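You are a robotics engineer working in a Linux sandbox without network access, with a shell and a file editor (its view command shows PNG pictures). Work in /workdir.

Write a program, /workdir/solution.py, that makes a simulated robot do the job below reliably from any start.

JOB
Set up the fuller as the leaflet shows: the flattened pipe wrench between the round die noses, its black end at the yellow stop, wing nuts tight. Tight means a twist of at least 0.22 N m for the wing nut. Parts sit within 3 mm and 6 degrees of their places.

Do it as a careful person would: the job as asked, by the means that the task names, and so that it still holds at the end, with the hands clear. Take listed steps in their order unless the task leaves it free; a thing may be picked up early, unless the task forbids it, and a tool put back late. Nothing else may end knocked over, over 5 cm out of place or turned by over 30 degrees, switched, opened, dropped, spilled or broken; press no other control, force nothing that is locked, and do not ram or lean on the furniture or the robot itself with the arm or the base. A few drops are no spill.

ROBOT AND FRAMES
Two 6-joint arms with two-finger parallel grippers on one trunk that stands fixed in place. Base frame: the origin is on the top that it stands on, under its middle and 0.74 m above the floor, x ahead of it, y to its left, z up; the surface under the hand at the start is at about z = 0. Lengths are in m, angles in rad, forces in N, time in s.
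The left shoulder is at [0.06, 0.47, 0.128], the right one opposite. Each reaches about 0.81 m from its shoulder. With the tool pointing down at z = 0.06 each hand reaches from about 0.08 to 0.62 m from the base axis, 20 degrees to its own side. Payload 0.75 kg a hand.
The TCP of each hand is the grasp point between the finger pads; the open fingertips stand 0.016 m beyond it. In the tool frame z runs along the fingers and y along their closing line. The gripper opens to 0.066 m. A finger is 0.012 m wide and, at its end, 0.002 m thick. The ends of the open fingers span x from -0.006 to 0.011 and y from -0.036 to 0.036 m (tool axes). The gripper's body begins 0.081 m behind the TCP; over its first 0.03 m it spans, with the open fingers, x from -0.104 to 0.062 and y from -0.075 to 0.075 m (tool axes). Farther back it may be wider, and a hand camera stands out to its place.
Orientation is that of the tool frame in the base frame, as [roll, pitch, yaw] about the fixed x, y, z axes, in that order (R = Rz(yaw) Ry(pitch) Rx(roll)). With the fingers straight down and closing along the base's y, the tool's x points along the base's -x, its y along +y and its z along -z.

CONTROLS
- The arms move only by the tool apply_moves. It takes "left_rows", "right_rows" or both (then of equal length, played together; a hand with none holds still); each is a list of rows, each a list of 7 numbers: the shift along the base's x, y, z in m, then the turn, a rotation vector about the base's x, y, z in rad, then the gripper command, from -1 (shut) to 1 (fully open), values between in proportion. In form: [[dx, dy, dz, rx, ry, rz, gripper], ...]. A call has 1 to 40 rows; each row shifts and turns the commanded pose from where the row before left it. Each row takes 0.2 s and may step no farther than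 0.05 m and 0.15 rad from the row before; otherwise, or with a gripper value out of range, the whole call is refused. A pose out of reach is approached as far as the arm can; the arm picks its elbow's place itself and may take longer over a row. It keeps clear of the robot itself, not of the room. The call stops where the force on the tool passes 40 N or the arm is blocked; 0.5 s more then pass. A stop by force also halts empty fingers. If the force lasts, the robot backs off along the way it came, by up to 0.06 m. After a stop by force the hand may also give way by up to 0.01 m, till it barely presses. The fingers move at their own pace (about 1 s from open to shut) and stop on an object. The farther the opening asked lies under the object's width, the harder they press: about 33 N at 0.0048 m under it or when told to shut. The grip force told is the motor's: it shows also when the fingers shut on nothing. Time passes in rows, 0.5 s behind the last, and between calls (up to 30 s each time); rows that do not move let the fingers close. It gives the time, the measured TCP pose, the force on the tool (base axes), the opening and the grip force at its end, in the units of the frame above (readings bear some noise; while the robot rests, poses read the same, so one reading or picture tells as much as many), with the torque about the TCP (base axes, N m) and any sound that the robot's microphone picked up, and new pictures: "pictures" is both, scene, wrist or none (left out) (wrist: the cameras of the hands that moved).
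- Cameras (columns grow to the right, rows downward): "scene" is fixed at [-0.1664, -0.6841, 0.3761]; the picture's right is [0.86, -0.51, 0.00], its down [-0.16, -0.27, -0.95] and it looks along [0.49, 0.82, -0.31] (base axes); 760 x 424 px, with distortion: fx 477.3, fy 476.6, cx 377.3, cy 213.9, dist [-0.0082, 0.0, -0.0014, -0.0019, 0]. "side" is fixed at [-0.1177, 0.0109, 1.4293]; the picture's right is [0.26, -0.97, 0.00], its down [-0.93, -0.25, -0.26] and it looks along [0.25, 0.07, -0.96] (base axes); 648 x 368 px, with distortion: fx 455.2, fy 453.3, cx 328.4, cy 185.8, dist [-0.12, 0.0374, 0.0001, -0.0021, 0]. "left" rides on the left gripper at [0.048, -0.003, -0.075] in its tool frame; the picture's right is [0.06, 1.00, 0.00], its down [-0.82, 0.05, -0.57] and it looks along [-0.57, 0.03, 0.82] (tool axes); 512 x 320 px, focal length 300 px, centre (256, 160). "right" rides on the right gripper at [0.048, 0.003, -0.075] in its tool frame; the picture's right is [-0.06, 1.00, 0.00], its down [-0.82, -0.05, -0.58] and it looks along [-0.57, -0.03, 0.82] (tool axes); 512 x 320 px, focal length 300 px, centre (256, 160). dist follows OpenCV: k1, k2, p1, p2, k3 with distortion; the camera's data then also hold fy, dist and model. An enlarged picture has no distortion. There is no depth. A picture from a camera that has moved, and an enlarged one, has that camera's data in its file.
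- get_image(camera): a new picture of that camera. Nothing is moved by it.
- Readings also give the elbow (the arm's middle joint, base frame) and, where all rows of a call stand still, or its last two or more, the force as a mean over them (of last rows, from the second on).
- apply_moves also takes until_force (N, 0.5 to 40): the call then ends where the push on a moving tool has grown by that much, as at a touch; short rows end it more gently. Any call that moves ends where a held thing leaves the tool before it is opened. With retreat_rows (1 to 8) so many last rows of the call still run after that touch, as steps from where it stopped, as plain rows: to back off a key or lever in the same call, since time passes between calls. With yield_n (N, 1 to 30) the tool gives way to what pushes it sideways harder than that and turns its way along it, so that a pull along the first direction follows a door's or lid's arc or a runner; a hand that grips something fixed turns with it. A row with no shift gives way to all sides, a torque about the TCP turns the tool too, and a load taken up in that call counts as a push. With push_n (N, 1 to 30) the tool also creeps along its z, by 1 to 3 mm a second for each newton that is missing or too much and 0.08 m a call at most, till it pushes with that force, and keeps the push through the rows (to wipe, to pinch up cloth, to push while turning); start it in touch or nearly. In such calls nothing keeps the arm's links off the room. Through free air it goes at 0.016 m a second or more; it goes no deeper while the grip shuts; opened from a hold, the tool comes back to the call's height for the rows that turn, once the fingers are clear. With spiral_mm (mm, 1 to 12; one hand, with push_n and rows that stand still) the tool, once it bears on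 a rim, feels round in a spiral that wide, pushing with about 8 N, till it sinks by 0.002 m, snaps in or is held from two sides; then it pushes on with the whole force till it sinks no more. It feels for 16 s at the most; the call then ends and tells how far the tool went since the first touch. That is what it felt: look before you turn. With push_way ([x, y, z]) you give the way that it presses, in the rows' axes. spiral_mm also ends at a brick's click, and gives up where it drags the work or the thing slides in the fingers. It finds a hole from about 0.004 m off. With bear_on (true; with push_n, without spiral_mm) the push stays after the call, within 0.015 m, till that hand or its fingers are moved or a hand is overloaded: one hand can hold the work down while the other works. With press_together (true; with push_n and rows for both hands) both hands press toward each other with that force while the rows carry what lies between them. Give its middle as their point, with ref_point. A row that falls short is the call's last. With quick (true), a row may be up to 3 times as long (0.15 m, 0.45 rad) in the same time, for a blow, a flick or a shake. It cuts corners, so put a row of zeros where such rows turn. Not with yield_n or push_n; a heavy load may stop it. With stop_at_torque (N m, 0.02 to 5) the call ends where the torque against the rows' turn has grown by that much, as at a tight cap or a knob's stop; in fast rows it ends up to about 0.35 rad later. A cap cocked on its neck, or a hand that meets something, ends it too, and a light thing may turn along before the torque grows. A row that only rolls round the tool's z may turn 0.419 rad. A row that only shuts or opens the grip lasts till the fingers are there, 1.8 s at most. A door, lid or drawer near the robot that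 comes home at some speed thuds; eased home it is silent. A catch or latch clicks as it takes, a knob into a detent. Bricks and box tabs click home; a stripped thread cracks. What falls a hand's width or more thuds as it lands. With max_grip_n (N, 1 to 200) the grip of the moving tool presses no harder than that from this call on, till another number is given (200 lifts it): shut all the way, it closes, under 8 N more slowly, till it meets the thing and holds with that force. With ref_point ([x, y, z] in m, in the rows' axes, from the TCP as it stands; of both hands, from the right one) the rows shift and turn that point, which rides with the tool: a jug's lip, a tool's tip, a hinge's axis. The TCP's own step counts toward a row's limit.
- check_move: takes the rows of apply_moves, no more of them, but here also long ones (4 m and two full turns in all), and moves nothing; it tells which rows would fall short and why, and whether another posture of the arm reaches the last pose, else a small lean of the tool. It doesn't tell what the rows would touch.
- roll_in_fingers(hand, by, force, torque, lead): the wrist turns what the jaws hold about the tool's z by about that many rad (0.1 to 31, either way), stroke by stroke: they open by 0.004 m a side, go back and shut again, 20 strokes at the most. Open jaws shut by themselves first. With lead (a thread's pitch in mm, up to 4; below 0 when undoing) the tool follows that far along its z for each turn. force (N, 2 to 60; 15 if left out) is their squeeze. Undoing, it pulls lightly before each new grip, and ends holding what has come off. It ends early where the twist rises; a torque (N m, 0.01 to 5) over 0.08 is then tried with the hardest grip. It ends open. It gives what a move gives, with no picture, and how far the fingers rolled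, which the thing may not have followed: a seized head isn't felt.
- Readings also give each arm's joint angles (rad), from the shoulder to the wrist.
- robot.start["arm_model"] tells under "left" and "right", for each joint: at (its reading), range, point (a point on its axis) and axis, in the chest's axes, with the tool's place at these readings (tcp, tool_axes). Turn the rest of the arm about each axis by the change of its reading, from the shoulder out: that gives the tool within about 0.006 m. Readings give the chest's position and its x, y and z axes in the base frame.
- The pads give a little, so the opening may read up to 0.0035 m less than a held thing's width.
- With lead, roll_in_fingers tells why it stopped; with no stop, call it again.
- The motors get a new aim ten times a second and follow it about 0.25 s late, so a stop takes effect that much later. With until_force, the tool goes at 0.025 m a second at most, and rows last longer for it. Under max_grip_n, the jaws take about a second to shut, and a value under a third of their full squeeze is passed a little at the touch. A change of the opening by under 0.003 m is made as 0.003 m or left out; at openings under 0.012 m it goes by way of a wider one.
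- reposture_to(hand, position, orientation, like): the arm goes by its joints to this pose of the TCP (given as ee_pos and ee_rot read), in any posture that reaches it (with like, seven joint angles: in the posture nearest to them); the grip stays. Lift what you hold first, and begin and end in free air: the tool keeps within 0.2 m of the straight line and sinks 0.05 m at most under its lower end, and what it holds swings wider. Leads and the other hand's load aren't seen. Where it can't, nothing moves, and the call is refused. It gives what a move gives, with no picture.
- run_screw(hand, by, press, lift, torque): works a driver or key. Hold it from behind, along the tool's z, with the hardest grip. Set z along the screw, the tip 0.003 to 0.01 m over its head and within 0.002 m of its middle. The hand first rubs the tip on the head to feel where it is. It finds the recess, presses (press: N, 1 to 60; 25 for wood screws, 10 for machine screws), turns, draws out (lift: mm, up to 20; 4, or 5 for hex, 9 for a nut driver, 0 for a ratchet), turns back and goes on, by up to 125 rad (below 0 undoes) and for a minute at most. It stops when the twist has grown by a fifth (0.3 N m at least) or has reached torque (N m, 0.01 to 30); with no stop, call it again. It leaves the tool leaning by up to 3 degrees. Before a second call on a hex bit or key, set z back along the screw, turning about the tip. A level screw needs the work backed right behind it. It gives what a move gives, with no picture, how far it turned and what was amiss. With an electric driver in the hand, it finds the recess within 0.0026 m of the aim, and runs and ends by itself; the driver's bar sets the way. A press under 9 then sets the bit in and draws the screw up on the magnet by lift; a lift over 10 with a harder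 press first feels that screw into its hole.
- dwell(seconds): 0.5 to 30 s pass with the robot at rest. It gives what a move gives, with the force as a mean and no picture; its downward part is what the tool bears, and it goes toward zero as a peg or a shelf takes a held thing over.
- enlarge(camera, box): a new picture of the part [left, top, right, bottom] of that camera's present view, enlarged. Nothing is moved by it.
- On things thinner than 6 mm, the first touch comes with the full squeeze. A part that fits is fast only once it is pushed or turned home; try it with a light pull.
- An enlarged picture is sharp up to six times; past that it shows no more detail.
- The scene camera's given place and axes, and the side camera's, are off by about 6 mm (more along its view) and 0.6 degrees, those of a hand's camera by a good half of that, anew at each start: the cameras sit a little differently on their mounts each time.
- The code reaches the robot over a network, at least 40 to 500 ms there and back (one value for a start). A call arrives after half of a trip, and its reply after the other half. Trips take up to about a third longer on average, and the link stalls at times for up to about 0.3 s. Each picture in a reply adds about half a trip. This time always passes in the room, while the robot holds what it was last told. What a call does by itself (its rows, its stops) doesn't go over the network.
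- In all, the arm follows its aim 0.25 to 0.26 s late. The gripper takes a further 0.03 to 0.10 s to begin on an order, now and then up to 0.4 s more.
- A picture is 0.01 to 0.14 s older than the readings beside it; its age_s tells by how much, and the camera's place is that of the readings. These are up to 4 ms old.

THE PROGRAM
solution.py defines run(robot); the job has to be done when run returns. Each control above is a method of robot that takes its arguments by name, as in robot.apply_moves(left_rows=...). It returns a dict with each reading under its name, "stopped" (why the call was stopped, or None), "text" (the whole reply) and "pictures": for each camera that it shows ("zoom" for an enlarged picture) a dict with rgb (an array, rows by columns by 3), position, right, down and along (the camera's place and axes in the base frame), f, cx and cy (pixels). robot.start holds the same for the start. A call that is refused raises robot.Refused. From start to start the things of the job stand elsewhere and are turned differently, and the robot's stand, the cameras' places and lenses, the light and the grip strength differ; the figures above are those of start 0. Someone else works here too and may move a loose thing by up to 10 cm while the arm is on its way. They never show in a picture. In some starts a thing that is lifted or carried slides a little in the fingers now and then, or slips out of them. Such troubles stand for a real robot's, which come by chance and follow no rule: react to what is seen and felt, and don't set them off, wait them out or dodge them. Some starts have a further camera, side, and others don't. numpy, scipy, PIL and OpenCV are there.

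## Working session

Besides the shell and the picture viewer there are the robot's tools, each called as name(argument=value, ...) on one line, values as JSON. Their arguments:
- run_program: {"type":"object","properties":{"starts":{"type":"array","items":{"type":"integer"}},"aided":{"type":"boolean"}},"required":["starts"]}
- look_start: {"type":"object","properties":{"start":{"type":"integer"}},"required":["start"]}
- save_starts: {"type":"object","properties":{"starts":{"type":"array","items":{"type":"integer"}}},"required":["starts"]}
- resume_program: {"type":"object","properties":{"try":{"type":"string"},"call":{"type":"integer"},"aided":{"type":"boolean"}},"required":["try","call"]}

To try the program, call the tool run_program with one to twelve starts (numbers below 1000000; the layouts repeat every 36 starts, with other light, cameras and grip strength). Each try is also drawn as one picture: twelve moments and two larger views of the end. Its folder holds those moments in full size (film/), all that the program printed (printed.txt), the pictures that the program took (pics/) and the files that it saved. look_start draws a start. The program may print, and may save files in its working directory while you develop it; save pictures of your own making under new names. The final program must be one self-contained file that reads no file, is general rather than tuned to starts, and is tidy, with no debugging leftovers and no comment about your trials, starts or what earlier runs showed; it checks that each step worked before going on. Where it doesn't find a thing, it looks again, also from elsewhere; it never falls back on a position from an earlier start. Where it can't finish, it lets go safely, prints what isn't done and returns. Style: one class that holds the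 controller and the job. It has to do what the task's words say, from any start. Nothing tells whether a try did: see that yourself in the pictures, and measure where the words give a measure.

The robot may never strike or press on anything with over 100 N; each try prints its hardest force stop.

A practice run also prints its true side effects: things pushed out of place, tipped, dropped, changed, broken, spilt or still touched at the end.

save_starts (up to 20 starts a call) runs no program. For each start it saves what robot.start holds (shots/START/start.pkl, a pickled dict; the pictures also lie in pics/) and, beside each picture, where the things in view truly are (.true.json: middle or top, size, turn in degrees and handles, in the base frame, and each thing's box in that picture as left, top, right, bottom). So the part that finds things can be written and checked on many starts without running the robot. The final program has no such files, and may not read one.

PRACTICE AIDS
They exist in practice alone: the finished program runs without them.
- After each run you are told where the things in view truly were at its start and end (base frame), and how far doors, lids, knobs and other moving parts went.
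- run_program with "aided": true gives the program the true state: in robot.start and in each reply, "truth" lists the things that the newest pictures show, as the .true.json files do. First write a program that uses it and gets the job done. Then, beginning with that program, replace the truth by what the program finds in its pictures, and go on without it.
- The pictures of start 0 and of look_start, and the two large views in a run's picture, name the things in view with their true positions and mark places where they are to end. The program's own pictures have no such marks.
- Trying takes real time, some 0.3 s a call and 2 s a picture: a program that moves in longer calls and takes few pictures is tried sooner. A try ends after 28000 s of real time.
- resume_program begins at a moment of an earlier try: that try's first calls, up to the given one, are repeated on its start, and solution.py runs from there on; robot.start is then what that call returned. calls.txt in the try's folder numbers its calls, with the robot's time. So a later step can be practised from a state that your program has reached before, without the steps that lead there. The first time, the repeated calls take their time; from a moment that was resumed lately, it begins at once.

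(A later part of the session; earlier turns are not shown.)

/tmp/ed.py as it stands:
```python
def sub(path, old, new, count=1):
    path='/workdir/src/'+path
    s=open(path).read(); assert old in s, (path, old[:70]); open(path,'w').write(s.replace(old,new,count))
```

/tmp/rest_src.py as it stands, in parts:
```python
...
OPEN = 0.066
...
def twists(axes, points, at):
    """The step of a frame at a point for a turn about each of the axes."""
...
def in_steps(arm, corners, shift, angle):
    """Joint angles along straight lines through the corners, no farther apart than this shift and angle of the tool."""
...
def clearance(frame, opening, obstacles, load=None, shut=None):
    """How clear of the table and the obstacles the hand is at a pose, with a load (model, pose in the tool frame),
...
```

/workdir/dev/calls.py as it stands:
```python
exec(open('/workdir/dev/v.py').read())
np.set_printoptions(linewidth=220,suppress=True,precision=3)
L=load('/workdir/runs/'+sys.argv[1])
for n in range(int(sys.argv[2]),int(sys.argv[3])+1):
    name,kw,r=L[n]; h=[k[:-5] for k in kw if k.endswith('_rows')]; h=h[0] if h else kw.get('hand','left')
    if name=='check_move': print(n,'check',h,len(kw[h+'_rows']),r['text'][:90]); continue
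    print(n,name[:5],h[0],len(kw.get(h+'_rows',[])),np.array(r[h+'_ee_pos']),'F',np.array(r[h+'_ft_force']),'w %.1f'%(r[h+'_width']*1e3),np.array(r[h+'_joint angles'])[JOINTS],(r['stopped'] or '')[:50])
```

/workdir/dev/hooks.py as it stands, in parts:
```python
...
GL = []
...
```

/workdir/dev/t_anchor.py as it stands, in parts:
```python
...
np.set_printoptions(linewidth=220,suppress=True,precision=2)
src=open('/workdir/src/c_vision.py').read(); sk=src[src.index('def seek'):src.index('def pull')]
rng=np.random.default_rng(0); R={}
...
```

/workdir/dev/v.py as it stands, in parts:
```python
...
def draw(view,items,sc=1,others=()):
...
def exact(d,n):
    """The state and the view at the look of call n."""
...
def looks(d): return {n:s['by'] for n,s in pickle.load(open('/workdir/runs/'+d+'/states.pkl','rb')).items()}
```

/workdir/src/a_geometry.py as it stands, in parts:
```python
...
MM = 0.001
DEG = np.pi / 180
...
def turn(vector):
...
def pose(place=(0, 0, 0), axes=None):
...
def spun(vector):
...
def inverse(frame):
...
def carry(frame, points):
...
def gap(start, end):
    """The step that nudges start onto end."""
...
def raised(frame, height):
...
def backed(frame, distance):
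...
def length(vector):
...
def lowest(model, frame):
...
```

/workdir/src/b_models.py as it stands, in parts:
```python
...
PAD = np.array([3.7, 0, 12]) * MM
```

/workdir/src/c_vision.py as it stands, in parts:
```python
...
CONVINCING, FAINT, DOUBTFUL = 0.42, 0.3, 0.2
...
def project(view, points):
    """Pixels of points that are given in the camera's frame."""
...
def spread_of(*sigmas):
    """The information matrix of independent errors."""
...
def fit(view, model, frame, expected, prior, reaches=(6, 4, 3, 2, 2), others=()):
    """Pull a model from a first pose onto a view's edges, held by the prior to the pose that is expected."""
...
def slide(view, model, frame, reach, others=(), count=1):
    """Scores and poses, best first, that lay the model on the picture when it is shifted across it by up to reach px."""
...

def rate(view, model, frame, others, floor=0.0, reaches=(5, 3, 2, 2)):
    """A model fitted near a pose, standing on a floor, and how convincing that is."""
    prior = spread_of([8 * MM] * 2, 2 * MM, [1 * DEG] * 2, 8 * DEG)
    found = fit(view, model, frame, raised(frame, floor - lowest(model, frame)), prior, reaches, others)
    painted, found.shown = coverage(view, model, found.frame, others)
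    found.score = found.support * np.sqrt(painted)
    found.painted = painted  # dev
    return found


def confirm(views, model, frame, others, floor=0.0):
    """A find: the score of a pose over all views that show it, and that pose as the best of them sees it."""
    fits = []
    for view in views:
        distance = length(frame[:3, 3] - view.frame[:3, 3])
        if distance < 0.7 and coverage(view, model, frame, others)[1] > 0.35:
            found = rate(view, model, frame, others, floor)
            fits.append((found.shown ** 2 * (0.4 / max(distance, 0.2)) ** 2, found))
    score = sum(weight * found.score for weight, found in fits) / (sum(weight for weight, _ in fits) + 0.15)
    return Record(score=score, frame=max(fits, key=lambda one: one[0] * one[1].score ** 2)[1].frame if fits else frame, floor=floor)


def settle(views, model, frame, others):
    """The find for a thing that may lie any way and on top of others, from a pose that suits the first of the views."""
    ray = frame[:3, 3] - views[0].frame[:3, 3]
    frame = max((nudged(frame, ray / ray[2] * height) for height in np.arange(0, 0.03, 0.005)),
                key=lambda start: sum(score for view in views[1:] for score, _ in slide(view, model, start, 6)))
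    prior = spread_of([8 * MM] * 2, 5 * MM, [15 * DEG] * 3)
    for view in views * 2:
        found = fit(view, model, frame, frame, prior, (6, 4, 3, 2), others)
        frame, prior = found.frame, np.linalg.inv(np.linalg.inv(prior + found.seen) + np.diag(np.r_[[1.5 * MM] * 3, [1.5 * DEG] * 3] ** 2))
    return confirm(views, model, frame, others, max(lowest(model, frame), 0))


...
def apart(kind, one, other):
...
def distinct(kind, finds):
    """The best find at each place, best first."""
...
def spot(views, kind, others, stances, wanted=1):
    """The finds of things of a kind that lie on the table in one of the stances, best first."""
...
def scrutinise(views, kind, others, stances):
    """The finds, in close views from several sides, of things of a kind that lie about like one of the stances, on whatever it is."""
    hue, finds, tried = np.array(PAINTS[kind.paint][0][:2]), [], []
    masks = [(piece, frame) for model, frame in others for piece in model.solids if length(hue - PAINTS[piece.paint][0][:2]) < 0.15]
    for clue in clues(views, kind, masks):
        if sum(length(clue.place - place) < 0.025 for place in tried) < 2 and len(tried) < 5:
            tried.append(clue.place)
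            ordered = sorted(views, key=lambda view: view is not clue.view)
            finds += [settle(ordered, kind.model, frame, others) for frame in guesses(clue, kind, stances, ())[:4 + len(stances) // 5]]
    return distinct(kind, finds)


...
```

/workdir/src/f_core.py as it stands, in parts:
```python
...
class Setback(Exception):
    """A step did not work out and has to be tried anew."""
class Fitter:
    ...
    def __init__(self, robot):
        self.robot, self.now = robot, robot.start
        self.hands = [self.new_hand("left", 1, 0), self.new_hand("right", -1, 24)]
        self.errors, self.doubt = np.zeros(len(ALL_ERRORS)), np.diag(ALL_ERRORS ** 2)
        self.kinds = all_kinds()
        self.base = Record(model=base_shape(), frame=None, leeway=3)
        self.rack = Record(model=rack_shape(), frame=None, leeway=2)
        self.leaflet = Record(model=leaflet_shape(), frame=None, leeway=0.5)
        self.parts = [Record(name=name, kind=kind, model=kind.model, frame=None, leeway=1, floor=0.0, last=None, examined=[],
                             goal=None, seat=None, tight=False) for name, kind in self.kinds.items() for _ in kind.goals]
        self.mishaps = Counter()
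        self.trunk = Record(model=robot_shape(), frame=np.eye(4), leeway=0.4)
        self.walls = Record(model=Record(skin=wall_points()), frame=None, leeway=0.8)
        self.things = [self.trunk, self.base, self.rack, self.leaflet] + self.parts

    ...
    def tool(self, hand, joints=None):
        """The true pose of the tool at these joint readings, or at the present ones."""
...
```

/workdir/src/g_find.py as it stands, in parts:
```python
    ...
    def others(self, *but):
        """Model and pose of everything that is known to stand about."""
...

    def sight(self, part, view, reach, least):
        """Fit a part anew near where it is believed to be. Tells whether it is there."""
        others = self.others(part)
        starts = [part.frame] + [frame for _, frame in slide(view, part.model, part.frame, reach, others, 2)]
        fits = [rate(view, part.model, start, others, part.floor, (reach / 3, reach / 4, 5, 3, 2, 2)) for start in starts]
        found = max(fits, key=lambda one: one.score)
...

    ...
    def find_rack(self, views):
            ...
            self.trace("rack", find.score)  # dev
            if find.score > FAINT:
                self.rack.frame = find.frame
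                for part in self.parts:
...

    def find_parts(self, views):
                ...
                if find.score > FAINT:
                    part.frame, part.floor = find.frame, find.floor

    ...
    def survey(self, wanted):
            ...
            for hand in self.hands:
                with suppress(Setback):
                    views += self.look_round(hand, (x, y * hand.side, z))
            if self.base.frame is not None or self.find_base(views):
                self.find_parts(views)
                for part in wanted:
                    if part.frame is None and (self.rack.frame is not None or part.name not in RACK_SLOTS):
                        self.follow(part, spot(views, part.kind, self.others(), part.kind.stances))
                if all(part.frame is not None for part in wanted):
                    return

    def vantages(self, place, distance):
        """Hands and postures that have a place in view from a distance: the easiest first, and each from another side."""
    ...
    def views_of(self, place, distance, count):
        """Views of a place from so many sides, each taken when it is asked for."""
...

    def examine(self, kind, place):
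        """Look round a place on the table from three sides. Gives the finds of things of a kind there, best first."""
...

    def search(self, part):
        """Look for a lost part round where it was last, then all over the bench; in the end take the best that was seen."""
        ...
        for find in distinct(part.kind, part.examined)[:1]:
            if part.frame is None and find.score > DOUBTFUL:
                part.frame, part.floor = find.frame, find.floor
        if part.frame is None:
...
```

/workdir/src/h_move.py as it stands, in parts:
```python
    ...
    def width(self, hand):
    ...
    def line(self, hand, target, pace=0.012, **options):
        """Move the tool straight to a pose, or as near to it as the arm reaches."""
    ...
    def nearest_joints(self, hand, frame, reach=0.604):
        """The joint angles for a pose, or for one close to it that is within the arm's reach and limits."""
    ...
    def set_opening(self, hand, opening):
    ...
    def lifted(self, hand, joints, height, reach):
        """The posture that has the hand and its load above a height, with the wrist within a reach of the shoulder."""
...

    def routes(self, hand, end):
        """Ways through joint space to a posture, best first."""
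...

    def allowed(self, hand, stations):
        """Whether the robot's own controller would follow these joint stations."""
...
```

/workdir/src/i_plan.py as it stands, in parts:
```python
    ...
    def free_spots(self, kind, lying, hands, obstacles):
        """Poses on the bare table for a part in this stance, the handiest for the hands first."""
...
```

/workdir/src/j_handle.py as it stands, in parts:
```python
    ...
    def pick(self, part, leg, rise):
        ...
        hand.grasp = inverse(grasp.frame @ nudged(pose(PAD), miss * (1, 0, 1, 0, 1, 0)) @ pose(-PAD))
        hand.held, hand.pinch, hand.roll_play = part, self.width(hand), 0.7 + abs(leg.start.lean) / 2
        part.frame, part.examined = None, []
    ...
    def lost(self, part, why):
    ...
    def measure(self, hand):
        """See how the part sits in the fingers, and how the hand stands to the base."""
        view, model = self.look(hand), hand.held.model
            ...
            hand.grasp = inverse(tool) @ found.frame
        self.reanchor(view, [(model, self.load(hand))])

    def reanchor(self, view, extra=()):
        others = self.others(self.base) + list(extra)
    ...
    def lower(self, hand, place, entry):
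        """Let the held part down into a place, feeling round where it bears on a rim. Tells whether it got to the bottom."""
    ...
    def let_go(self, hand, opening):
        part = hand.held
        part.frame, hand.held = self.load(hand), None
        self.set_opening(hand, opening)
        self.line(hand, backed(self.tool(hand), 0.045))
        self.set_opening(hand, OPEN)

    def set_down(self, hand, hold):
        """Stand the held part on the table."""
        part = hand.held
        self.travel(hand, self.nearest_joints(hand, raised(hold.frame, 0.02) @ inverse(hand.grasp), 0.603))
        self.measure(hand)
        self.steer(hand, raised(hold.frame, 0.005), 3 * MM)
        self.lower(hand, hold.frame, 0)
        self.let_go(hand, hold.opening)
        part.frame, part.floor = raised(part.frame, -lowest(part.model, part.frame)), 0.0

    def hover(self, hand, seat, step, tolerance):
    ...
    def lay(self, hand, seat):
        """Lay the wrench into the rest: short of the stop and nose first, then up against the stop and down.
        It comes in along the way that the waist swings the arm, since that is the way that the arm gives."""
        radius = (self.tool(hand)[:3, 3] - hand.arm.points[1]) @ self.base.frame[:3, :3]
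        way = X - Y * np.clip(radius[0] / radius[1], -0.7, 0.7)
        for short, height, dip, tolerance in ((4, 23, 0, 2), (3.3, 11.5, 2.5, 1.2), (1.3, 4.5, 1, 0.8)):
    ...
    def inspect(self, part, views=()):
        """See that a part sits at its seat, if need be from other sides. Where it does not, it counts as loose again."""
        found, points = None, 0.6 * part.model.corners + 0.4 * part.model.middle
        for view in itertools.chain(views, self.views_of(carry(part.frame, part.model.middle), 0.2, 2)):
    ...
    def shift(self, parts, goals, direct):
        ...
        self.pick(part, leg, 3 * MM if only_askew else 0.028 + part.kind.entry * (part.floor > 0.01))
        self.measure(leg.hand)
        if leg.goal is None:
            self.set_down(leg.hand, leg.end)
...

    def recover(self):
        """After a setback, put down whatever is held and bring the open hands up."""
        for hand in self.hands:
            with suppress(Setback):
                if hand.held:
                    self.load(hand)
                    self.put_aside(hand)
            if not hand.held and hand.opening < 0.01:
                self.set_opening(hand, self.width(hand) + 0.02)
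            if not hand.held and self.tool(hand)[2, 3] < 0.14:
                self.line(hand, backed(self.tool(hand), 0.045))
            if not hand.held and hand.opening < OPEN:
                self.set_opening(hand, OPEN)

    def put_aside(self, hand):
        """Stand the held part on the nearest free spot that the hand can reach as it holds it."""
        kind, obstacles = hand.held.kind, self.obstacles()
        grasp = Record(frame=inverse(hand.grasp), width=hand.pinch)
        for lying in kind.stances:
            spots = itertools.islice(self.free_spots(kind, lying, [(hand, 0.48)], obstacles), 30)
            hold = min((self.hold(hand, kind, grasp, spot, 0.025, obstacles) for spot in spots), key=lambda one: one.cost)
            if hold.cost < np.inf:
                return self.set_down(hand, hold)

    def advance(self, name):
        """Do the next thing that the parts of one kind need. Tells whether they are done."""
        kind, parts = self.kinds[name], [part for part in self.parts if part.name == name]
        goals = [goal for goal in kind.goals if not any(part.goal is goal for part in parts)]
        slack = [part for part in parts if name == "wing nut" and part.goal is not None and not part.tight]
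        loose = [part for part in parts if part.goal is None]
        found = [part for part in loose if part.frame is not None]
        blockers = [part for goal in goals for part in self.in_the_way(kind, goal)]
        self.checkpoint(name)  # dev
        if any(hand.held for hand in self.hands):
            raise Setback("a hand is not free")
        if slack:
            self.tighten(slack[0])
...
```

```bash
cd /workdir && sed -n '/^230 /,/^250 /p' runs/027_start40/trace.txt | cut -c1-150 | sed 's/  */ /g' | grep -v "base "; python3 dev/calls.py 027_start40 243 249 | cut -c1-150; python3 dev/sheet.py 027_start40 233-264 c=4 s=0.75
```

```text
230 310s LEG wrench left 12.09 False 24.00 30.00
233 317s sight wrench p0.77 0.58 [ 0.3 -0.2 -0.4 3.5 6.3 6.8]
235 320s sight wrench p0.62 0.49 [-2.2 0.1 -0.5 1.7 0.9 -2.1]
241 326s sight wrench p0.68 0.50 [-0.9 -0.3 -0.3 -5. 4.4 0.6]
243 328s grip wrench [-1.5 0.2 0.3 1. 3.3 0. ] 23.60 24.00
245 331s held wrench 0.33 0.42 SLID 0.42 [-2.9 -0.2 1.6 1.5 -4.2 3.5]
245 331s tight route 4.89
247 336s stopped stopped in row 17 (left hand): the arm was blocked; the commanded pose is now the measured one
247 336s SETBACK the way was blocked
247 336s tight route 5.49
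249 339s stopped stopped in row 5 (left hand): the held thing left the tool; the commanded pose is now the measured one
249 339s CHECKPOINT wrench
249 339s SETBACK a hand is not free
251 342s CHECKPOINT wrench
264 363s examine [(0.46, [83, 69, 13], [0.0, 0.0, -1.0], 0), (0.1, [209, 62, 31], [0.1, 1.0, -0.1], 0), (0.08, [241, 58, 20], [-0.2, 0.2, 1.0], 0)]
264 363s examine [(0.46, [83, 69, 13], [0.0, 0.0, -1.0], 0), (0.13, [91, 75, 43], [0.2, -0.3, -0.9], 8), (0.11, [217, 66, 68], [-0.5, 0.9, -0.1], 0)]
264 363s CHECKPOINT wrench
268 396s LEG wrench right 29.99 False 24.00 20.00
271 404s sight wrench p0.83 0.57 [ 0.9 2.3 0. 2.8 -13.8 -9.6]
273 406s sight wrench p0.85 0.54 [-1. -0.2 -0.6 7.2 0.8 5. ]
276 410s sight wrench p0.86 0.47 [-0.9 -0.2 -0.2 9.3 3. 1. ]
279 413s grip wrench [-1.5 0.1 0.1 -2.4 -0.9 -5.6] 23.60 24.00
281 415s held wrench 0.51 0.52 0.51 [ 0.5 -0.6 0.2 6.9 2.1 5.3]
281 415s tight route 6.92
284 425s held wrench 0.56 0.56 0.56 [ 0. -0. 0.3 3.4 3.5 -0.4]
288 430s lower [ 1.5 -0.2 -2.7 -0.7 2. -1.7] [ 1.2 -0.5 -0.8]
291 434s CHECKPOINT wrench
293 434s LEG wrench right 24.03 False 24.00 0.00
296 445s sight wrench p0.83 0.42 [-0.2 -0.9 -0.9 -0.4 0.9 -6.6]
298 447s sight wrench p0.84 0.38 [-0.2 -0.4 -0. 1.1 -2.2 -4.4]
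301 450s sight wrench p0.92 0.43 [-0.2 0.5 -1.1 1.2 -1.2 1.7]
302 452s grip wrench [ 0.9 1. -0.2 -1.1 3.2 4.5] 23.60 24.00
304 454s held wrench 0.42 0.54 SLID 0.54 [-0.7 -0. 1. 0.7 79.4 -0.3]
307 457s held wrench 0.60 0.61 0.60 [-0.1 0. 0.1 0.9 1.5 -0.2]
309 460s lower [-0.6 -0.1 1.8 1.7 -7.3 3.8] [-0.9 -0.6 -0.5]
312 463s CHECKPOINT wrench
314 463s LEG wrench right 24.03 False 24.00 0.00
317 474s sight wrench p0.80 0.43 [-0. 0.3 -1.5 -0.3 1. -2.8]
319 477s sight wrench p0.84 0.37 [-0.2 0. -0.1 3.2 -1.7 -2.5]
322 480s sight wrench p0.91 0.42 [-0.2 -0.4 0. 2.8 -2. -0.5]
323 482s grip wrench [-0.7 0.9 -0.5 -0.9 1.4 2.6] 23.60 24.00
325 484s held wrench 0.43 0.58 SLID 0.58 [-1.2 0.1 2.7 0.3 86.6 -3.9]
328 486s held wrench 0.62 0.65 0.62 [-0. 0. 0.1 0.4 0.8 -0.4]
330 489s lower [-1.2 1.4 0.6 0.3 -1.5 3.1] [0. 1.9 0.9]
333 493s CHECKPOINT wrench
335 493s LEG wrench right 24.03 False 24.00 0.00
338 503s sight wrench p0.83 0.42 [ 0.4 0.4 -0.9 0.6 -0.2 -5.7]
340 506s sight wrench p0.82 0.37 [-0.1 -0.5 0.4 4. -3.6 -3.7]
343 509s sight wrench p0.92 0.37 [ 0.1 0.4 -1.6 1. -0.9 -1.1]
345 511s grip wrench [0.3 0.1 0. 0.7 0.4 1.1] 23.60 24.00
347 514s held wrench 0.31 0.54 SLID 0.54 [-1.9 -0.1 0. 0.3 81.8 1.4]
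350 516s held wrench 0.56 0.62 0.56 [-0.1 0. 0.1 0.9 1.3 0.3]
352 519s lower [ 0.3 0.7 0.9 -1.7 -7.2 5.6] [-3.9 -0.8 -1.7]
355 523s CHECKPOINT wrench
357 523s LEG wrench right 24.03 False 24.00 0.00
360 533s sight wrench p0.82 0.42 [ 0.2 0.9 -1.2 0.7 0.5 8.5]
362 536s sight wrench p0.82 0.37 [-0.4 -0.1 0.1 4.9 -0.6 6.1]
366 540s sight wrench p0.91 0.41 [-0.6 -0.4 -0.2 2.9 2.1 -0.5]
367 541s grip wrench [-0.5 -0.7 -0.3 1.1 4.2 -2.8] 23.60 24.00
369 544s held wrench 0.36 0.53 SLID 0.53 [-1.5 -0.4 2.4 0.3 80.8 10. ]
372 546s held wrench 0.59 0.63 0.59 [-0. 0. 0.1 0.7 1.2 0.6]
374 549s lower [-0.8 0. 1.1 0.9 -3. 2.1] [0.3 0. 0.8]
377 553s CHECKPOINT wrench
379 553s LEG wrench right 24.03 False 24.00 0.00
382 563s sight wrench p0.83 0.42 [ 0.9 0.5 -1.3 0.1 0.4 -4.6]
384 566s sight wrench p0.83 0.41 [-0.5 -0.5 0.3 0.5 -0.3 -2.9]
387 569s sight wrench p0.91 0.38 [-0.1 -0. -1.2 1.6 -2.7 0.3]
389 571s grip wrench [ 0.8 -0.9 0.3 2.6 0.7 5.5] 23.60 24.00
391 574s held wrench 0.31 0.53 SLID 0.53 [-1.4 0.2 1.4 0.9 85.1 -3.4]
394 576s held wrench 0.57 0.63 0.57 [-0. 0. 0.1 1.3 1.4 -0.1]
396 579s lower [ 0.2 -0.1 0.7 -1.1 -4.4 4. ] [-4.7 1. -0.6]
399 583s CHECKPOINT wrench
401 583s LEG wrench right 24.03 False 24.00 0.00
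404 593s sight wrench p0.85 0.42 [ 0. 0.6 -1.6 -2.6 3.6 4.7]
406 596s sight wrench p0.85 0.39 [-0.4 0.1 -0.2 0.5 2.4 3. ]
409 599s sight wrench p0.90 0.39 [ 0.4 0.5 -1.4 8.6 -2.3 7.4]
413 603s grip wrench [ 1.2 0.1 0.3 -0.1 5.4 -3.3] 23.80 24.00
415 606s held wrench 0.45 0.58 SLID 0.58 [-0.1 -0.5 3.3 0.1 65.6 13.5]
418 608s held wrench 0.63 0.64 0.63 [-0. 0. 0.1 0.2 1.7 0.4]
420 611s lower [-1.9 -0.3 -1.9 -0.1 5.3 1.1] [-1.8 0.3 -1.7]
423 615s CHECKPOINT wrench
425 615s LEG wrench right 24.03 False 24.00 0.00
428 625s sight wrench p0.84 0.44 [-0.2 -0.8 -1.4 -4.9 3.3 -1.9]
430 628s sight wrench p0.88 0.56 [ 0. 0.8 -3. -33. 19.3 3.1]
433 631s sight wrench p0.89 0.42 [-0. 0.2 -0.1 -2. 1.3 1.6]
435 633s grip wrench [-0.7 0.1 0.9 1.6 1.2 -1.6] 23.60 24.00
437 636s held wrench 0.54 0.53 0.54 [-0. -0.1 0.7 -1.1 7. 3.5]
440 638s held wrench 0.63 0.63 0.63 [-0.2 -0. 0.4 -0.4 5.3 0.3]
442 641s lower [-0.5 -1.2 1.7 3.4 -6.3 -3.5] [ 1. 0.1 -1.1]
445 645s CHECKPOINT wrench
447 645s LEG wrench right 24.03 False 24.00 0.00
450 655s sight wrench p0.81 0.41 [-0.4 -1.5 -0.6 1.3 0.3 -4.5]
453 659s sight wrench p0.81 0.33 [-0.2 -0.6 -0.2 0.8 -0.8 -1.1]
458 664s sight wrench p0.90 0.37 [ 0.3 1. -1.8 2.4 -1.5 -2.1]
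459 666s grip wrench [ 1.1 0.3 -0.4 -1.5 4.7 -2.8] 23.60 24.00
461 668s held wrench 0.44 0.57 SLID 0.57 [-1. 0. 2.6 0.9 90.6 -0.8]
464 670s held wrench 0.58 0.61 0.58 [-0.1 0. 0.1 0.6 1.5 0.2]
466 673s lower [-0.7 0.3 0.8 2.3 -5.5 5.3] [-2.5 -0.6 -0.3]
473 681s END cpu 155.86
243 apply l 1 [0.095 0.095 0.018] F [-1.4 -1.2  1.9] w 23.6 [ 1.218  0.38   1.895  0.569  1.115 -2.262] 
244 apply l 5 [0.095 0.1   0.037] F [ -0.3  -0.1 -11. ] w 23.6 [ 1.218  0.339  1.883  0.538  1.18  -2.213] 
245 apply l 1 [0.095 0.1   0.038] F [ -0.3  -0.8 -11.3] w 23.6 [ 1.218  0.337  1.883  0.538  1.18  -2.213] 
246 check left 8 every row is in reach
247 apply l 28 [0.126 0.056 0.073] F [ 0.1  4.6 -1.8] w 41.8 [ 1.321  0.206  1.861  0.243  0.918 -1.162] stopped in row 17 (left hand): the arm was bl
248 check left 9 every row is in reach
249 apply l 32 [0.121 0.053 0.185] F [ 0.1  1.1 -0.5] w 0.0 [ 1.326  0.098  1.618  0.22   1.257 -1.056] stopped in row 5 (left hand): the held thing l
8
```

View /tmp/s.jpg

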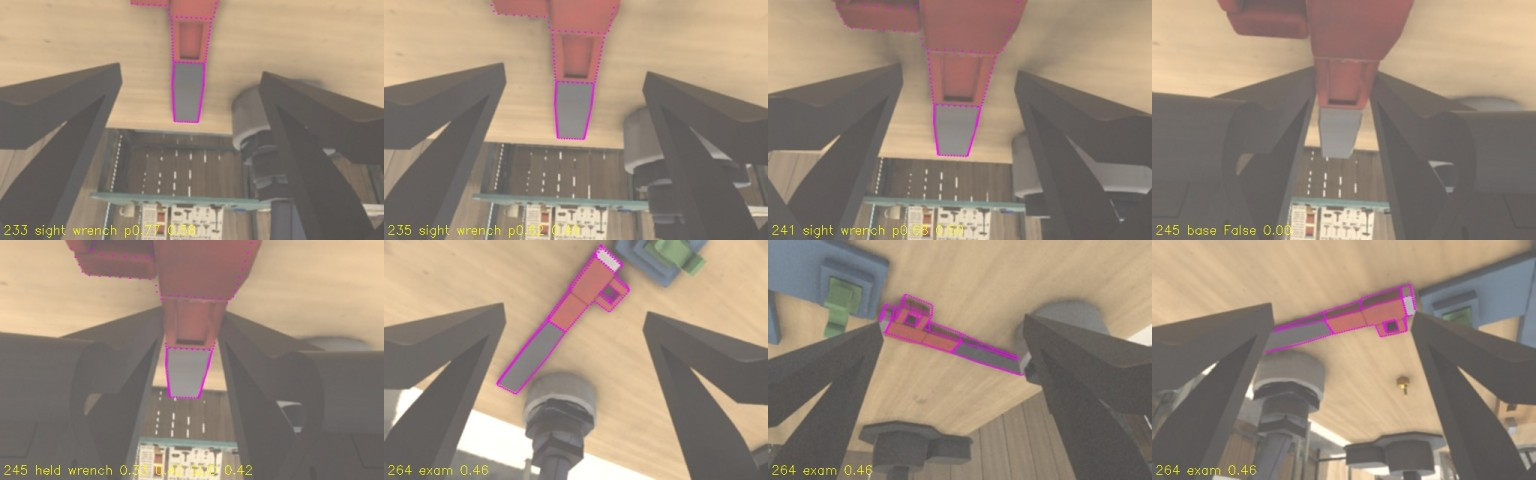

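```bash
cd /workdir && grep "LEG\|SETBACK\|INJECT\|examine\|stopped" runs/027_start42/trace.txt | uniq | cut -c1-125 | grep -A6 "INJECT long"; grep -h "tight route" runs/02[457]_*/trace.txt | awk '{print $5}' | sort -n | awk '{a[NR]=$1} END{print NR, a[int(NR*.25)], a[int(NR*.5)], a[int(NR*.75)], a[int(NR*.9)], a[int(NR*.97)], a[NR]}'; grep -c "" /dev/null; for r in 42 46; do grep "SETBACK\|examine" runs/027_start$r/trace.txt | uniq | grep -v slipped | cut -c1-105 | head -13; done
```

```text
732 930s INJECT long die 22.97 [ 370.2 -380.    45.4]
735 933s SETBACK it slipped out of the fingers
747 947s examine [(0.58, [359, -378, 69], [-0.1, -0.0, -1.0], 4)]
747 947s SETBACK no hand can take it
756 961s examine [(0.65, [359, -379, 68], [-0.2, -0.0, -1.0], 4)]
756 961s SETBACK no hand can take it
765 975s examine [(0.61, [359, -379, 69], [-0.1, 0.1, -1.0], 4), (0.2, [685, -529, 7], [-1.0, -0.0, 0.0], 0)]
60 0.73 1.15 1.89 2.52 4.89 6.92
0
58 98s examine [(0.65, [303, -303, 8], [0.0, -0.3, 1.0], 2), (0.11, [306, -267, 18], [-1.0, 0.0, 0.0], 11
127 196s examine [(0.54, [191, 59, 0], [0.0, -0.0, 1.0], 0), (0.15, [191, 82, 39], [-0.1, -1.0, 0.2], 22)
192 285s examine [(0.54, [411, 307, -2], [-0.0, -0.0, 1.0], 0), (0.16, [290, 362, 18], [0.0, 1.0, -0.0], 
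260 382s examine [(0.57, [534, -358, -1], [0.0, 0.0, 1.0], 0), (0.12, [593, -522, 0], [-0.0, 0.0, 1.0], 0
295 447s examine [(0.64, [138, 61, 11], [-1.0, -0.0, 0.0], 0), (0.31, [276, -50, 11], [-1.0, 0.0, -0.0], 
399 655s examine [(0.65, [179, 208, -1], [0.0, 0.0, 1.0], 0), (0.17, [120, 206, 19], [-1.0, -0.0, -0.0], 
499 744s examine [(0.63, [242, -203, 0], [0.0, -0.0, 1.0], 0)]
565 790s examine [(0.65, [221, -278, 0], [0.0, -0.0, 1.0], 0)]
747 947s examine [(0.58, [359, -378, 69], [-0.1, -0.0, -1.0], 4)]
747 947s SETBACK no hand can take it
756 961s examine [(0.65, [359, -379, 68], [-0.2, -0.0, -1.0], 4)]
756 961s SETBACK no hand can take it
765 975s examine [(0.61, [359, -379, 69], [-0.1, 0.1, -1.0], 4), (0.2, [685, -529, 7], [-1.0, -0.0, 0.0],
61 100s examine [(0.66, [250, -203, 14], [-0.0, -0.0, 1.0], 14), (0.07, [226, -250, 14], [-1.0, 0.0, 0.2]
121 195s examine [(0.51, [103, 131, 0], [-0.0, -0.0, 1.0], 0)]
179 271s examine [(0.49, [282, 331, 1], [-0.0, -0.0, 1.0], 0), (0.19, [129, 276, 16], [0.0, 0.0, -1.0], 0
179 271s examine [(0.49, [282, 331, 1], [-0.0, -0.0, 1.0], 0), (0.19, [129, 276, 16], [0.0, 0.0, -1.0], 0
238 368s examine [(0.62, [283, 245, 11], [-1.0, -0.0, -0.0], 0), (0.17, [141, 101, 11], [-1.0, -0.0, 0.0]
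273 447s examine [(0.54, [202, -51, 11], [-1.0, -0.0, -0.0], 0), (0.12, [401, 54, 11], [-1.0, -0.0, -0.0]
382 653s examine [(0.63, [331, 535, -1], [0.0, -0.0, 1.0], 0), (0.18, [304, 496, 28], [-1.0, -0.1, 0.2], 
487 762s examine [(0.58, [134, -290, 0], [-0.0, 0.0, 1.0], 0)]
572 865s examine [(0.54, [96, -195, 0], [-0.0, 0.0, 1.0], 0)]
658 999s examine [(0.44, [319, -307, 23], [-0.0, -1.0, 0.2], 2), (0.15, [256, -166, 32], [0.0, -1.0, -0.2
658 999s examine [(0.45, [319, -306, 23], [0.0, 1.0, 0.3], 2), (0.18, [280, -353, 74], [0.4, -0.1, -0.9],
```

```bash
cd /workdir && cat > /tmp/t2.py <<'EOF'
exec(open('/workdir/dev/v.py').read())
np.set_printoptions(linewidth=200, suppress=True, precision=1)
ims=[]
for d,n in (('027_start37',81),('027_start37',84),('027_start37',89),('024_start46',349),('024_start40',363),('024_start36',410),('024_start41',312),('024_start40',123),('024_start44',109),('025_start102',142)):
    try: F,v=exact(d,n)
    except Exception as e: print(d,'no state'); continue
    h=v.hand; m=h.held.model; tool=F.tool(h); exp=tool@h.grasp; ot=F.others(); t=time.time()
    mid=carry(exp,m.middle); G=[]
    for a in range(-165,181,15):
        fr=pose(mid)@spun(tool[:3,1]*a*DEG)@pose(-mid)@exp; G+=[(s,f,a) for s,f in slide(v,m,fr,40,ot)]
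    G.sort(key=lambda g:-g[0]); R=[]
    for s,f,a in G[:8]:
        fd=np.c_[np.r_[tool[:3,:3],np.zeros((3,3))],twists(tool[:3,:3].T,carry(tool,PAD),f[:3,3])]
        pr=np.linalg.inv(fd@np.diag(np.r_[5*MM,1*MM,5*MM,4*DEG,10*DEG,4*DEG]**2)@fd.T)
        r=fit(v,m,f,f,pr,(12,8,5,3,2,2),ot); R.append((r.support,a,r.frame))
    R.sort(key=lambda r:-r[0]); base=fit(v,m,exp,exp,spread_of([.7*MM]*3,[.7*DEG]*3),(5,3,2,2),ot).support
    g=gap(inverse(tool)@exp@pose(m.middle),inverse(tool)@R[0][2]@pose(m.middle))
    print(d,n,h.held.name,'%.2f'%base,[(round(float(r[0]),2),r[1]) for r in R[:5]],g[:3]*1e3,g[3:]/DEG,'%.1fs'%(time.time()-t))
    ims.append(draw(v,[(m,R[0][2])],1,ot)[:220,106:406])
while len(ims)%5: ims.append(ims[0]*0)
cv2.imwrite('/tmp/s.jpg',np.vstack([np.hstack(ims[i:i+5]) for i in range(0,len(ims),5)])[:,:,::-1])
EOF
python3 /tmp/t2.py
```

```text
027_start37 81 short die 0.10 [(0.42, -135), (0.29, 15), (0.27, -105), (0.27, 60), (0.26, -120)] [ 1.4 -2.7  2.7] [   3.6 -133.3    5.2] 0.3s
027_start37 84 short die 0.16 [(0.31, -135), (0.28, -90), (0.26, -105), (0.26, 60), (0.24, 15)] [ 2.1 -1.   1.2] [   2.7 -137.8    4.1] 0.3s
027_start37 89 short die 0.12 [(0.4, -135), (0.36, -90), (0.35, -75), (0.34, 135), (0.31, 15)] [ 1.  -1.1  4.1] [   4.3 -133.     5.2] 0.4s
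024_start46 349 wing nut 0.37 [(0.39, 15), (0.38, 0), (0.37, -15), (0.22, 120), (0.2, 165)] [ 0.5 -0.  -1.3] [ 0.2  3.2 -0. ] 0.4s
024_start40 no state
024_start36 410 wing nut 0.44 [(0.5, 0), (0.43, -15), (0.42, 15), (0.42, 120), (0.35, 105)] [ 0.5  0.4 -2. ] [-1.5  3.2  0.2] 0.4s
024_start41 no state
024_start40 no state
024_start44 no state
025_start102 142 sleeve 0.31 [(0.32, 180), (0.32, 0), (0.2, -30), (0.19, 150), (0.17, -165)] [0.3 0.2 1.2] [   0.3 -179.7    0.4] 0.4s
```

View /tmp/s.jpg

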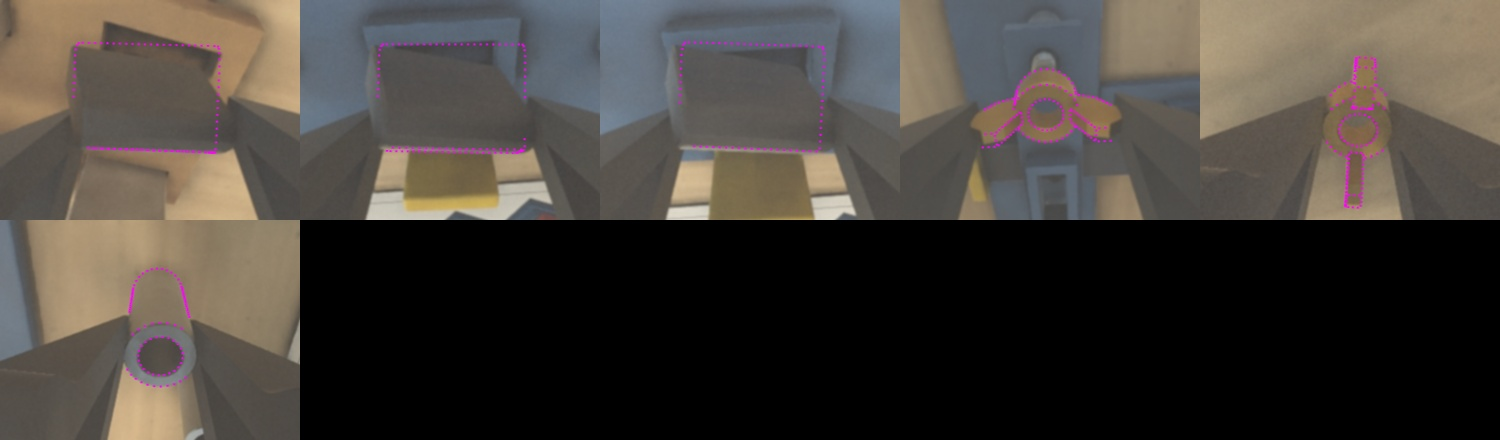

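```bash
cd /workdir && python3 - <<'EOF'
exec(open('/tmp/ed.py').read())
sub('c_vision.py','''def rate(view, model, frame, others, floor=0.0, reaches=(5, 3, 2, 2)):
    """A model fitted near a pose, standing on a floor, and how convincing that is."""
    prior = spread_of([8 * MM] * 2, 2 * MM, [1 * DEG] * 2, 8 * DEG)''','''def rate(view, model, frame, others, floor=0.0, play=1, reaches=(5, 3, 2, 2)):
    """A model fitted near a pose, standing on a floor and tilting by about play degrees, and how convincing that is."""
    prior = spread_of([8 * MM] * 2, 2 * MM, [play * DEG] * 2, 8 * DEG)''')
sub('c_vision.py','def confirm(views, model, frame, others, floor=0.0):','def confirm(views, model, frame, others, floor=0.0, play=1):')
sub('c_vision.py','''    return Record(score=score, frame=max(fits, key=lambda one: one[0] * one[1].score ** 2)[1].frame if fits else frame, floor=floor)''',
'''    best = max(fits, key=lambda one: one[0] * one[1].score ** 2)[1].frame if fits else frame
    return Record(score=score, frame=best, floor=floor, play=play)''')
sub('c_vision.py','max(lowest(model, frame), 0))','max(lowest(model, frame), 0), 5)')
sub('c_vision.py','''[:4 + len(stances) // 5]]
    return distinct(kind, finds)''','''[:4 + len(stances) // 4]]
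    return finds''')
sub('g_find.py','others, part.floor, (reach / 3','others, part.floor, part.play, (reach / 3')
s=open('/workdir/src/g_find.py').read()
s=s.replace('part.frame, part.floor = find.frame, find.floor','self.accept(part, find)')
a=s.index('    def examine('); b=s.index('    def search(')
s=s[:a]+'''    def examine(self, part, place):
        """Look round a place on the table from three sides. Gives the finds of a part's kind there, best first.
        A find counts for more where it lies flat on the table, the same way up as the part was, and near where it was."""
        kind, views, others = part.kind, list(self.views_of(place * (1, 1, 0), 0.27, 3)), self.others()
        finds = spot(views, kind, others, kind.stances)
        finds += scrutinise(views, kind, others, kind.stances) + scrutinise(views, kind, others, kind.tumbles)
        for find in finds:
            upright, away = (1, np.inf) if part.last is None else (part.last[2, 2], length(gap(part.last, find.frame)[:2]))
            find.score += 0.03 * (find.play == 1) + 0.04 * (abs(find.frame[2, 2] - upright) < 0.3) + 0.05 * np.exp(-(away / 0.08) ** 2)
        self.trace_finds("examine", distinct(kind, finds), views, kind, others)  # dev
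        return distinct(kind, finds)

    def follow(self, part, leads):
        """Examine the likeliest leads, and those that turn up on the way, until the part is plain to see."""
        for _ in range(3):
            leads = [lead for lead in distinct(part.kind, leads) if lead.score > DOUBTFUL - 0.05
                     and all(apart(part.kind, lead.frame, seen.frame) > 0.04 for seen in part.examined)]
            if leads and part.frame is None:
                finds = self.examine(part, carry(leads[0].frame, part.model.middle))
                central = [find for find in finds if length(gap(leads[0].frame, find.frame)[:2]) < 0.08]
                part.examined += central + [Record(score=0.0, frame=leads[0].frame)]
                leads += finds
                if finds and finds[0].score > CONVINCING + 0.06:
                    self.accept(part, finds[0])

'''+s[b:]
s=s.replace('find.score > DOUBTFUL:\n                self.accept','find.score > FAINT:\n                self.accept')
s=s.replace('''    def sight(self''','''    def accept(self, part, find):
        part.frame, part.floor, part.play = find.frame, find.floor, find.play

    def sight(self''')
open('/workdir/src/g_find.py','w').write(s)
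sub('f_core.py','floor=0.0, last=None, examined=[],\n                             goal','floor=0.0, play=1, last=None,\n                             examined=[], goal')
sub('j_handle.py','0.7 + abs(leg.start.lean) / 2','0.7 * part.play + abs(leg.start.lean) / 2')
sub('j_handle.py','''        part.frame, part.floor = raised(part.frame, -lowest(part.model, part.frame)), 0.0
''','''        part.frame, part.floor, part.play = raised(part.frame, -lowest(part.model, part.frame)), 0.0, 1
''')
sub('j_handle.py','''        """See how the part sits in the fingers, and how the hand stands to the base."""''','''        """See how the part sits in the fingers, and how the hand stands to the base. Tells whether the part showed plainly."""''')
sub('j_handle.py','''        self.reanchor(view, [(model, self.load(hand))])
''','''        self.reanchor(view, [(model, self.load(hand))])
        return found.support > FAINT
''')
sub('j_handle.py','''        self.measure(leg.hand)
        if leg.goal''','''        if not self.measure(leg.hand) and part.play > 1:
            raise Setback("it sits askew in the fingers")
        if leg.goal''')
sub('j_handle.py','''            with suppress(Setback):
                if hand.held:
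                    self.load(hand)
                    self.put_aside(hand)
            if not hand.held and hand.opening < 0.01:
                self.set_opening(hand, self.width(hand) + 0.02)
            if not hand.held and self.tool(hand)[2, 3] < 0.14:
                self.line(hand, backed(self.tool(hand), 0.045))
            if not hand.held and hand.opening < OPEN:
                self.set_opening(hand, OPEN)
''','''            part = hand.held
            for way in (self.put_aside, self.put_straight_down):
                with suppress(Setback):
                    if hand.held:
                        way(hand, self.load(hand))
                        self.lost(part, None)
            if hand.opening < 0.01:
                self.set_opening(hand, self.width(hand) + 0.02)
            if self.tool(hand)[2, 3] < 0.14:
                self.line(hand, backed(self.tool(hand), 0.045))
            if hand.opening < OPEN:
                self.set_opening(hand, OPEN)
''')
s=open('/workdir/src/j_handle.py').read()
a=s.index('    def recover('); b=s.index('    def advance(')
s=s[:a]+'''    def recover(self):
        """After a setback, put down whatever is held, to be looked at afresh, and bring the open hands up."""
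        for hand in self.hands:
            for way in (self.put_aside, self.put_straight_down):
                part = hand.held
                with suppress(Setback):
                    if part:
                        self.load(hand)
                        way(hand)
                        part.last, part.frame = part.frame, None
            if hand.opening < 0.01:
                self.set_opening(hand, self.width(hand) + 0.02)
            if self.tool(hand)[2, 3] < 0.14:
                self.line(hand, backed(self.tool(hand), 0.045))
            if hand.opening < OPEN:
                self.set_opening(hand, OPEN)

    def put_aside(self, hand):
        """Stand the held part on the nearest free spot that the hand can reach as it holds it."""
        kind, obstacles = hand.held.kind, self.obstacles()
        grasp = Record(frame=inverse(hand.grasp), width=hand.pinch)
        for lying in kind.stances:
            spots = itertools.islice(self.free_spots(kind, lying, [(hand, 0.48)], obstacles), 30)
            hold = min((self.hold(hand, kind, grasp, spot, 0.025, obstacles) for spot in spots), key=lambda one: one.cost)
            if hold.cost < np.inf:
                return self.set_down(hand, hold)
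        raise Setback("there is no room for it")

    def put_straight_down(self, hand):
        frame = self.load(hand)
        self.lower(hand, raised(frame, -lowest(hand.held.model, frame)), 0)
        self.let_go(hand, hand.pinch + 0.016)

'''+s[b:]
s=s.replace('''        if any(hand.held for hand in self.hands):
            raise Setback("a hand is not free")
''','')
s=s.replace('way = X - Y * np.clip(radius[0] / radius[1], -0.7, 0.7)','way = X - Y * np.clip(0.45 * radius[0] / radius[1], -0.35, 0.35)')
s=s.replace('It comes in along the way that the waist swings the arm, since that is the way that the arm gives.','The push slants, since an arm gives most the way that its waist swings it.')
s=s.replace('0.6 * part.model.corners + 0.4 * part.model.middle','0.3 * part.model.corners + 0.35 * (part.model.corners.min(axis=0) + part.model.corners.max(axis=0))')
open('/workdir/src/j_handle.py','w').write(s)
s=open('/workdir/src/h_move.py').read()
a=s.index('    def routes('); b=s.index('    def allowed(')
s=s[:a]+'''    def detours(self, hand, end):
        """The corners of ways to a posture: up and straight across, or else by the open air ahead, where the tool turns."""
        start = hand.joints
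        far = length(self.tool(hand, end)[:2, 3] - self.tool(hand)[:2, 3]) > 0.06
        for height, reach in itertools.product((0.085, 0.125, 0.16, 0.21, 0.29) if far else (0, 0.085, 0.125, 0.16), (0.6, 0.52, 0.42)):
            yield [self.lifted(hand, joints, height, limit) for joints, limit in ((start, 0.6), (start, reach), (end, reach), (end, 0.6))]
        for height, y in itertools.product((0.125, 0.2), (0.12, 0.3)):
            ahead = [self.nearest_joints(hand, pose((0.28, y * hand.side, height + 0.04), self.tool(hand, joints)[:3, :3])) for joints in (start, end)]
            yield [self.lifted(hand, start, height, 0.6), *ahead, self.lifted(hand, end, height, 0.6)]

    def routes(self, hand, end):
        """Ways through joint space to a posture: those with room to spare, then the least tight of the others."""
        obstacles, load, options = self.obstacles(), hand.held and (hand.held.model, hand.grasp), []
        for corners in self.detours(hand, end):
            frames = [self.tool(hand, joints) for joints in in_steps(hand.arm, [hand.joints] + corners + [end], 0.03, 0.25)]
            spans = np.array([length(gap(*pair) * (1, 1, 1, 0.08, 0.08, 0.08)) for pair in zip(frames, frames[1:])])
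            wanted = np.minimum(0.03, 0.004 + 0.4 * np.minimum(spans.cumsum(), spans.sum() - spans.cumsum()))[:-1]
            room = np.array([clearance(frame, self.width(hand), obstacles, load) for frame in frames[1:-1]])
            if (room >= wanted).all():
                yield corners + [end]
            else:
                options.append((spans.sum() + 40 * np.maximum(wanted - room, 0).sum() + 4 * (room < 1.5 * MM).sum(), corners + [end]))
        self.trace("tight route", min(cost for cost, _ in options) if options else None)  # dev
        yield from (corners for _, corners in sorted(options, key=lambda option: option[0])[:4])

'''+s[b:]
open('/workdir/src/h_move.py','w').write(s)
EOF
python3 dev/build.py; cat > /tmp/t1.py <<'EOF'
exec(open('/workdir/dev/v.py').read())
np.set_printoptions(linewidth=200, suppress=True, precision=2)
def show(f): return [(round(float(x.score),2),(x.frame[:3,3]*1e3).round().astype(int).tolist(),x.frame[2,:3].round(2).tolist(),round(x.floor*1e3)) for x in f[:3]]
for d,name,end in (('027_start37','short die',66),('027_start42','long die',747),('027_start40','wrench',264)):
    L=looks(d); g=[n for n in L if L[n]=='views_of' and n<=end][-3:]
    V=[exact(d,n)[1] for n in g]; F,_=exact(d,g[0]); p=[p for p in F.parts if p.name==name][0]; F.views_of=lambda *a:V; F.trace_finds=lambda *a:None
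    t=time.time(); print(d,show(F.examine(p,np.zeros(3))),'%.0fs'%(time.time()-t))
F,v=exact('027_start40',245); h=v.hand; GL=pickle.load(open('/workdir/runs/027_start40/glides.pkl','rb'))
end=[g for g in GL if g[9]=='wrench' and abs(g[1]-h.joints).max()<0.02 and g[10]>20][0][3]; print(F.tool(h,end)[:3,3]); F.trace=print
for c in itertools.islice(F.routes(h,end),2): print([F.tool(h,q)[:3,3].round(2).tolist() for q in c], min(clearance(F.tool(h,q),.024,F.obstacles(),(h.held.model,h.grasp)) for q in in_steps(h.arm,[h.joints]+c,.02,.1)))
EOF
python3 /tmp/t1.py
```

```text
1816 lines
027_start37 [(0.7, [248, -310, 10], [-0.01, 0.37, 0.93], 2), (0.56, [107, -394, 11], [0.45, 0.37, 0.81], 0)] 9s
027_start42 [(0.63, [359, -378, 69], [-0.13, -0.04, -0.99], 4)] 8s
027_start40 [(0.5, [83, 69, 13], [0.04, 0.01, -1.0], 0), (0.17, [201, 63, 20], [-0.05, -0.0, -1.0], 0), (0.17, [91, 75, 43], [0.23, -0.35, -0.91], 8)] 22s
[ 0.2  -0.11  0.04]
tight route 2.757120532908742
[[0.09, 0.1, 0.15], [0.28, 0.3, 0.16], [0.28, 0.3, 0.17], [0.2, -0.11, 0.15], [0.2, -0.11, 0.04]] 0.013073886608382799
[[0.09, 0.1, 0.15], [0.28, 0.12, 0.17], [0.28, 0.12, 0.17], [0.2, -0.11, 0.15], [0.2, -0.11, 0.04]] 0.013073886608382799
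```

```bash
cd /workdir && cat > /tmp/t1.py <<'EOF'
exec(open('/workdir/dev/v.py').read())
np.set_printoptions(linewidth=200, suppress=True, precision=2)
d,name,end='027_start42','long die',747
L=looks(d); g=[n for n in L if L[n]=='views_of' and n<=end][-3:]
V=[exact(d,n)[1] for n in g]; F,_=exact(d,g[0]); p=[p for p in F.parts if p.name==name][0]; ot=F.others()
f=sorted(scrutinise(V,p.kind,ot,p.kind.tumbles),key=lambda x:-x.score)
print([(round(float(x.score),2),round(x.frame[2,2],1),round(x.floor*1e3)) for x in f[:12]])
up=[x for x in f if x.frame[2,2]>.8]; up=up[0] if up else settle(V,p.model,f[0].frame@pose(Z*.064,turn(Y*np.pi)),ot); print(up.score)
ims=[]
for x in (f[0],up):
  row=[]
  for v in V:
    c=project(v,carry(inverse(v.frame),carry(x.frame,p.model.middle))).astype(int)*3; im=draw(v,[(p.model,rate(v,p.model,x.frame,ot,x.floor).frame)],3,ot); y=max(c[1]-140,0); row.append(im[y:y+280,c[0]-160:c[0]+160])
  ims.append(np.hstack(row))
cv2.imwrite('/tmp/s.jpg',np.vstack(ims)[:,:,::-1])
EOF
python3 /tmp/t1.py
```

```text
[(0.58, np.float64(-1.0), 4), (0.46, np.float64(-0.9), 6), (0.46, np.float64(0.9), 6), (0.46, np.float64(0.9), 5), (0.46, np.float64(0.9), 6), (0.45, np.float64(0.9), 5), (0.45, np.float64(-0.9), 6), (0.44, np.float64(1.0), 0), (0.43, np.float64(1.0), 0), (0.42, np.float64(-0.9), 7), (0.32, np.float64(-0.9), 5), (0.3, np.float64(-0.0), 22)]
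0.46219890534542335
```

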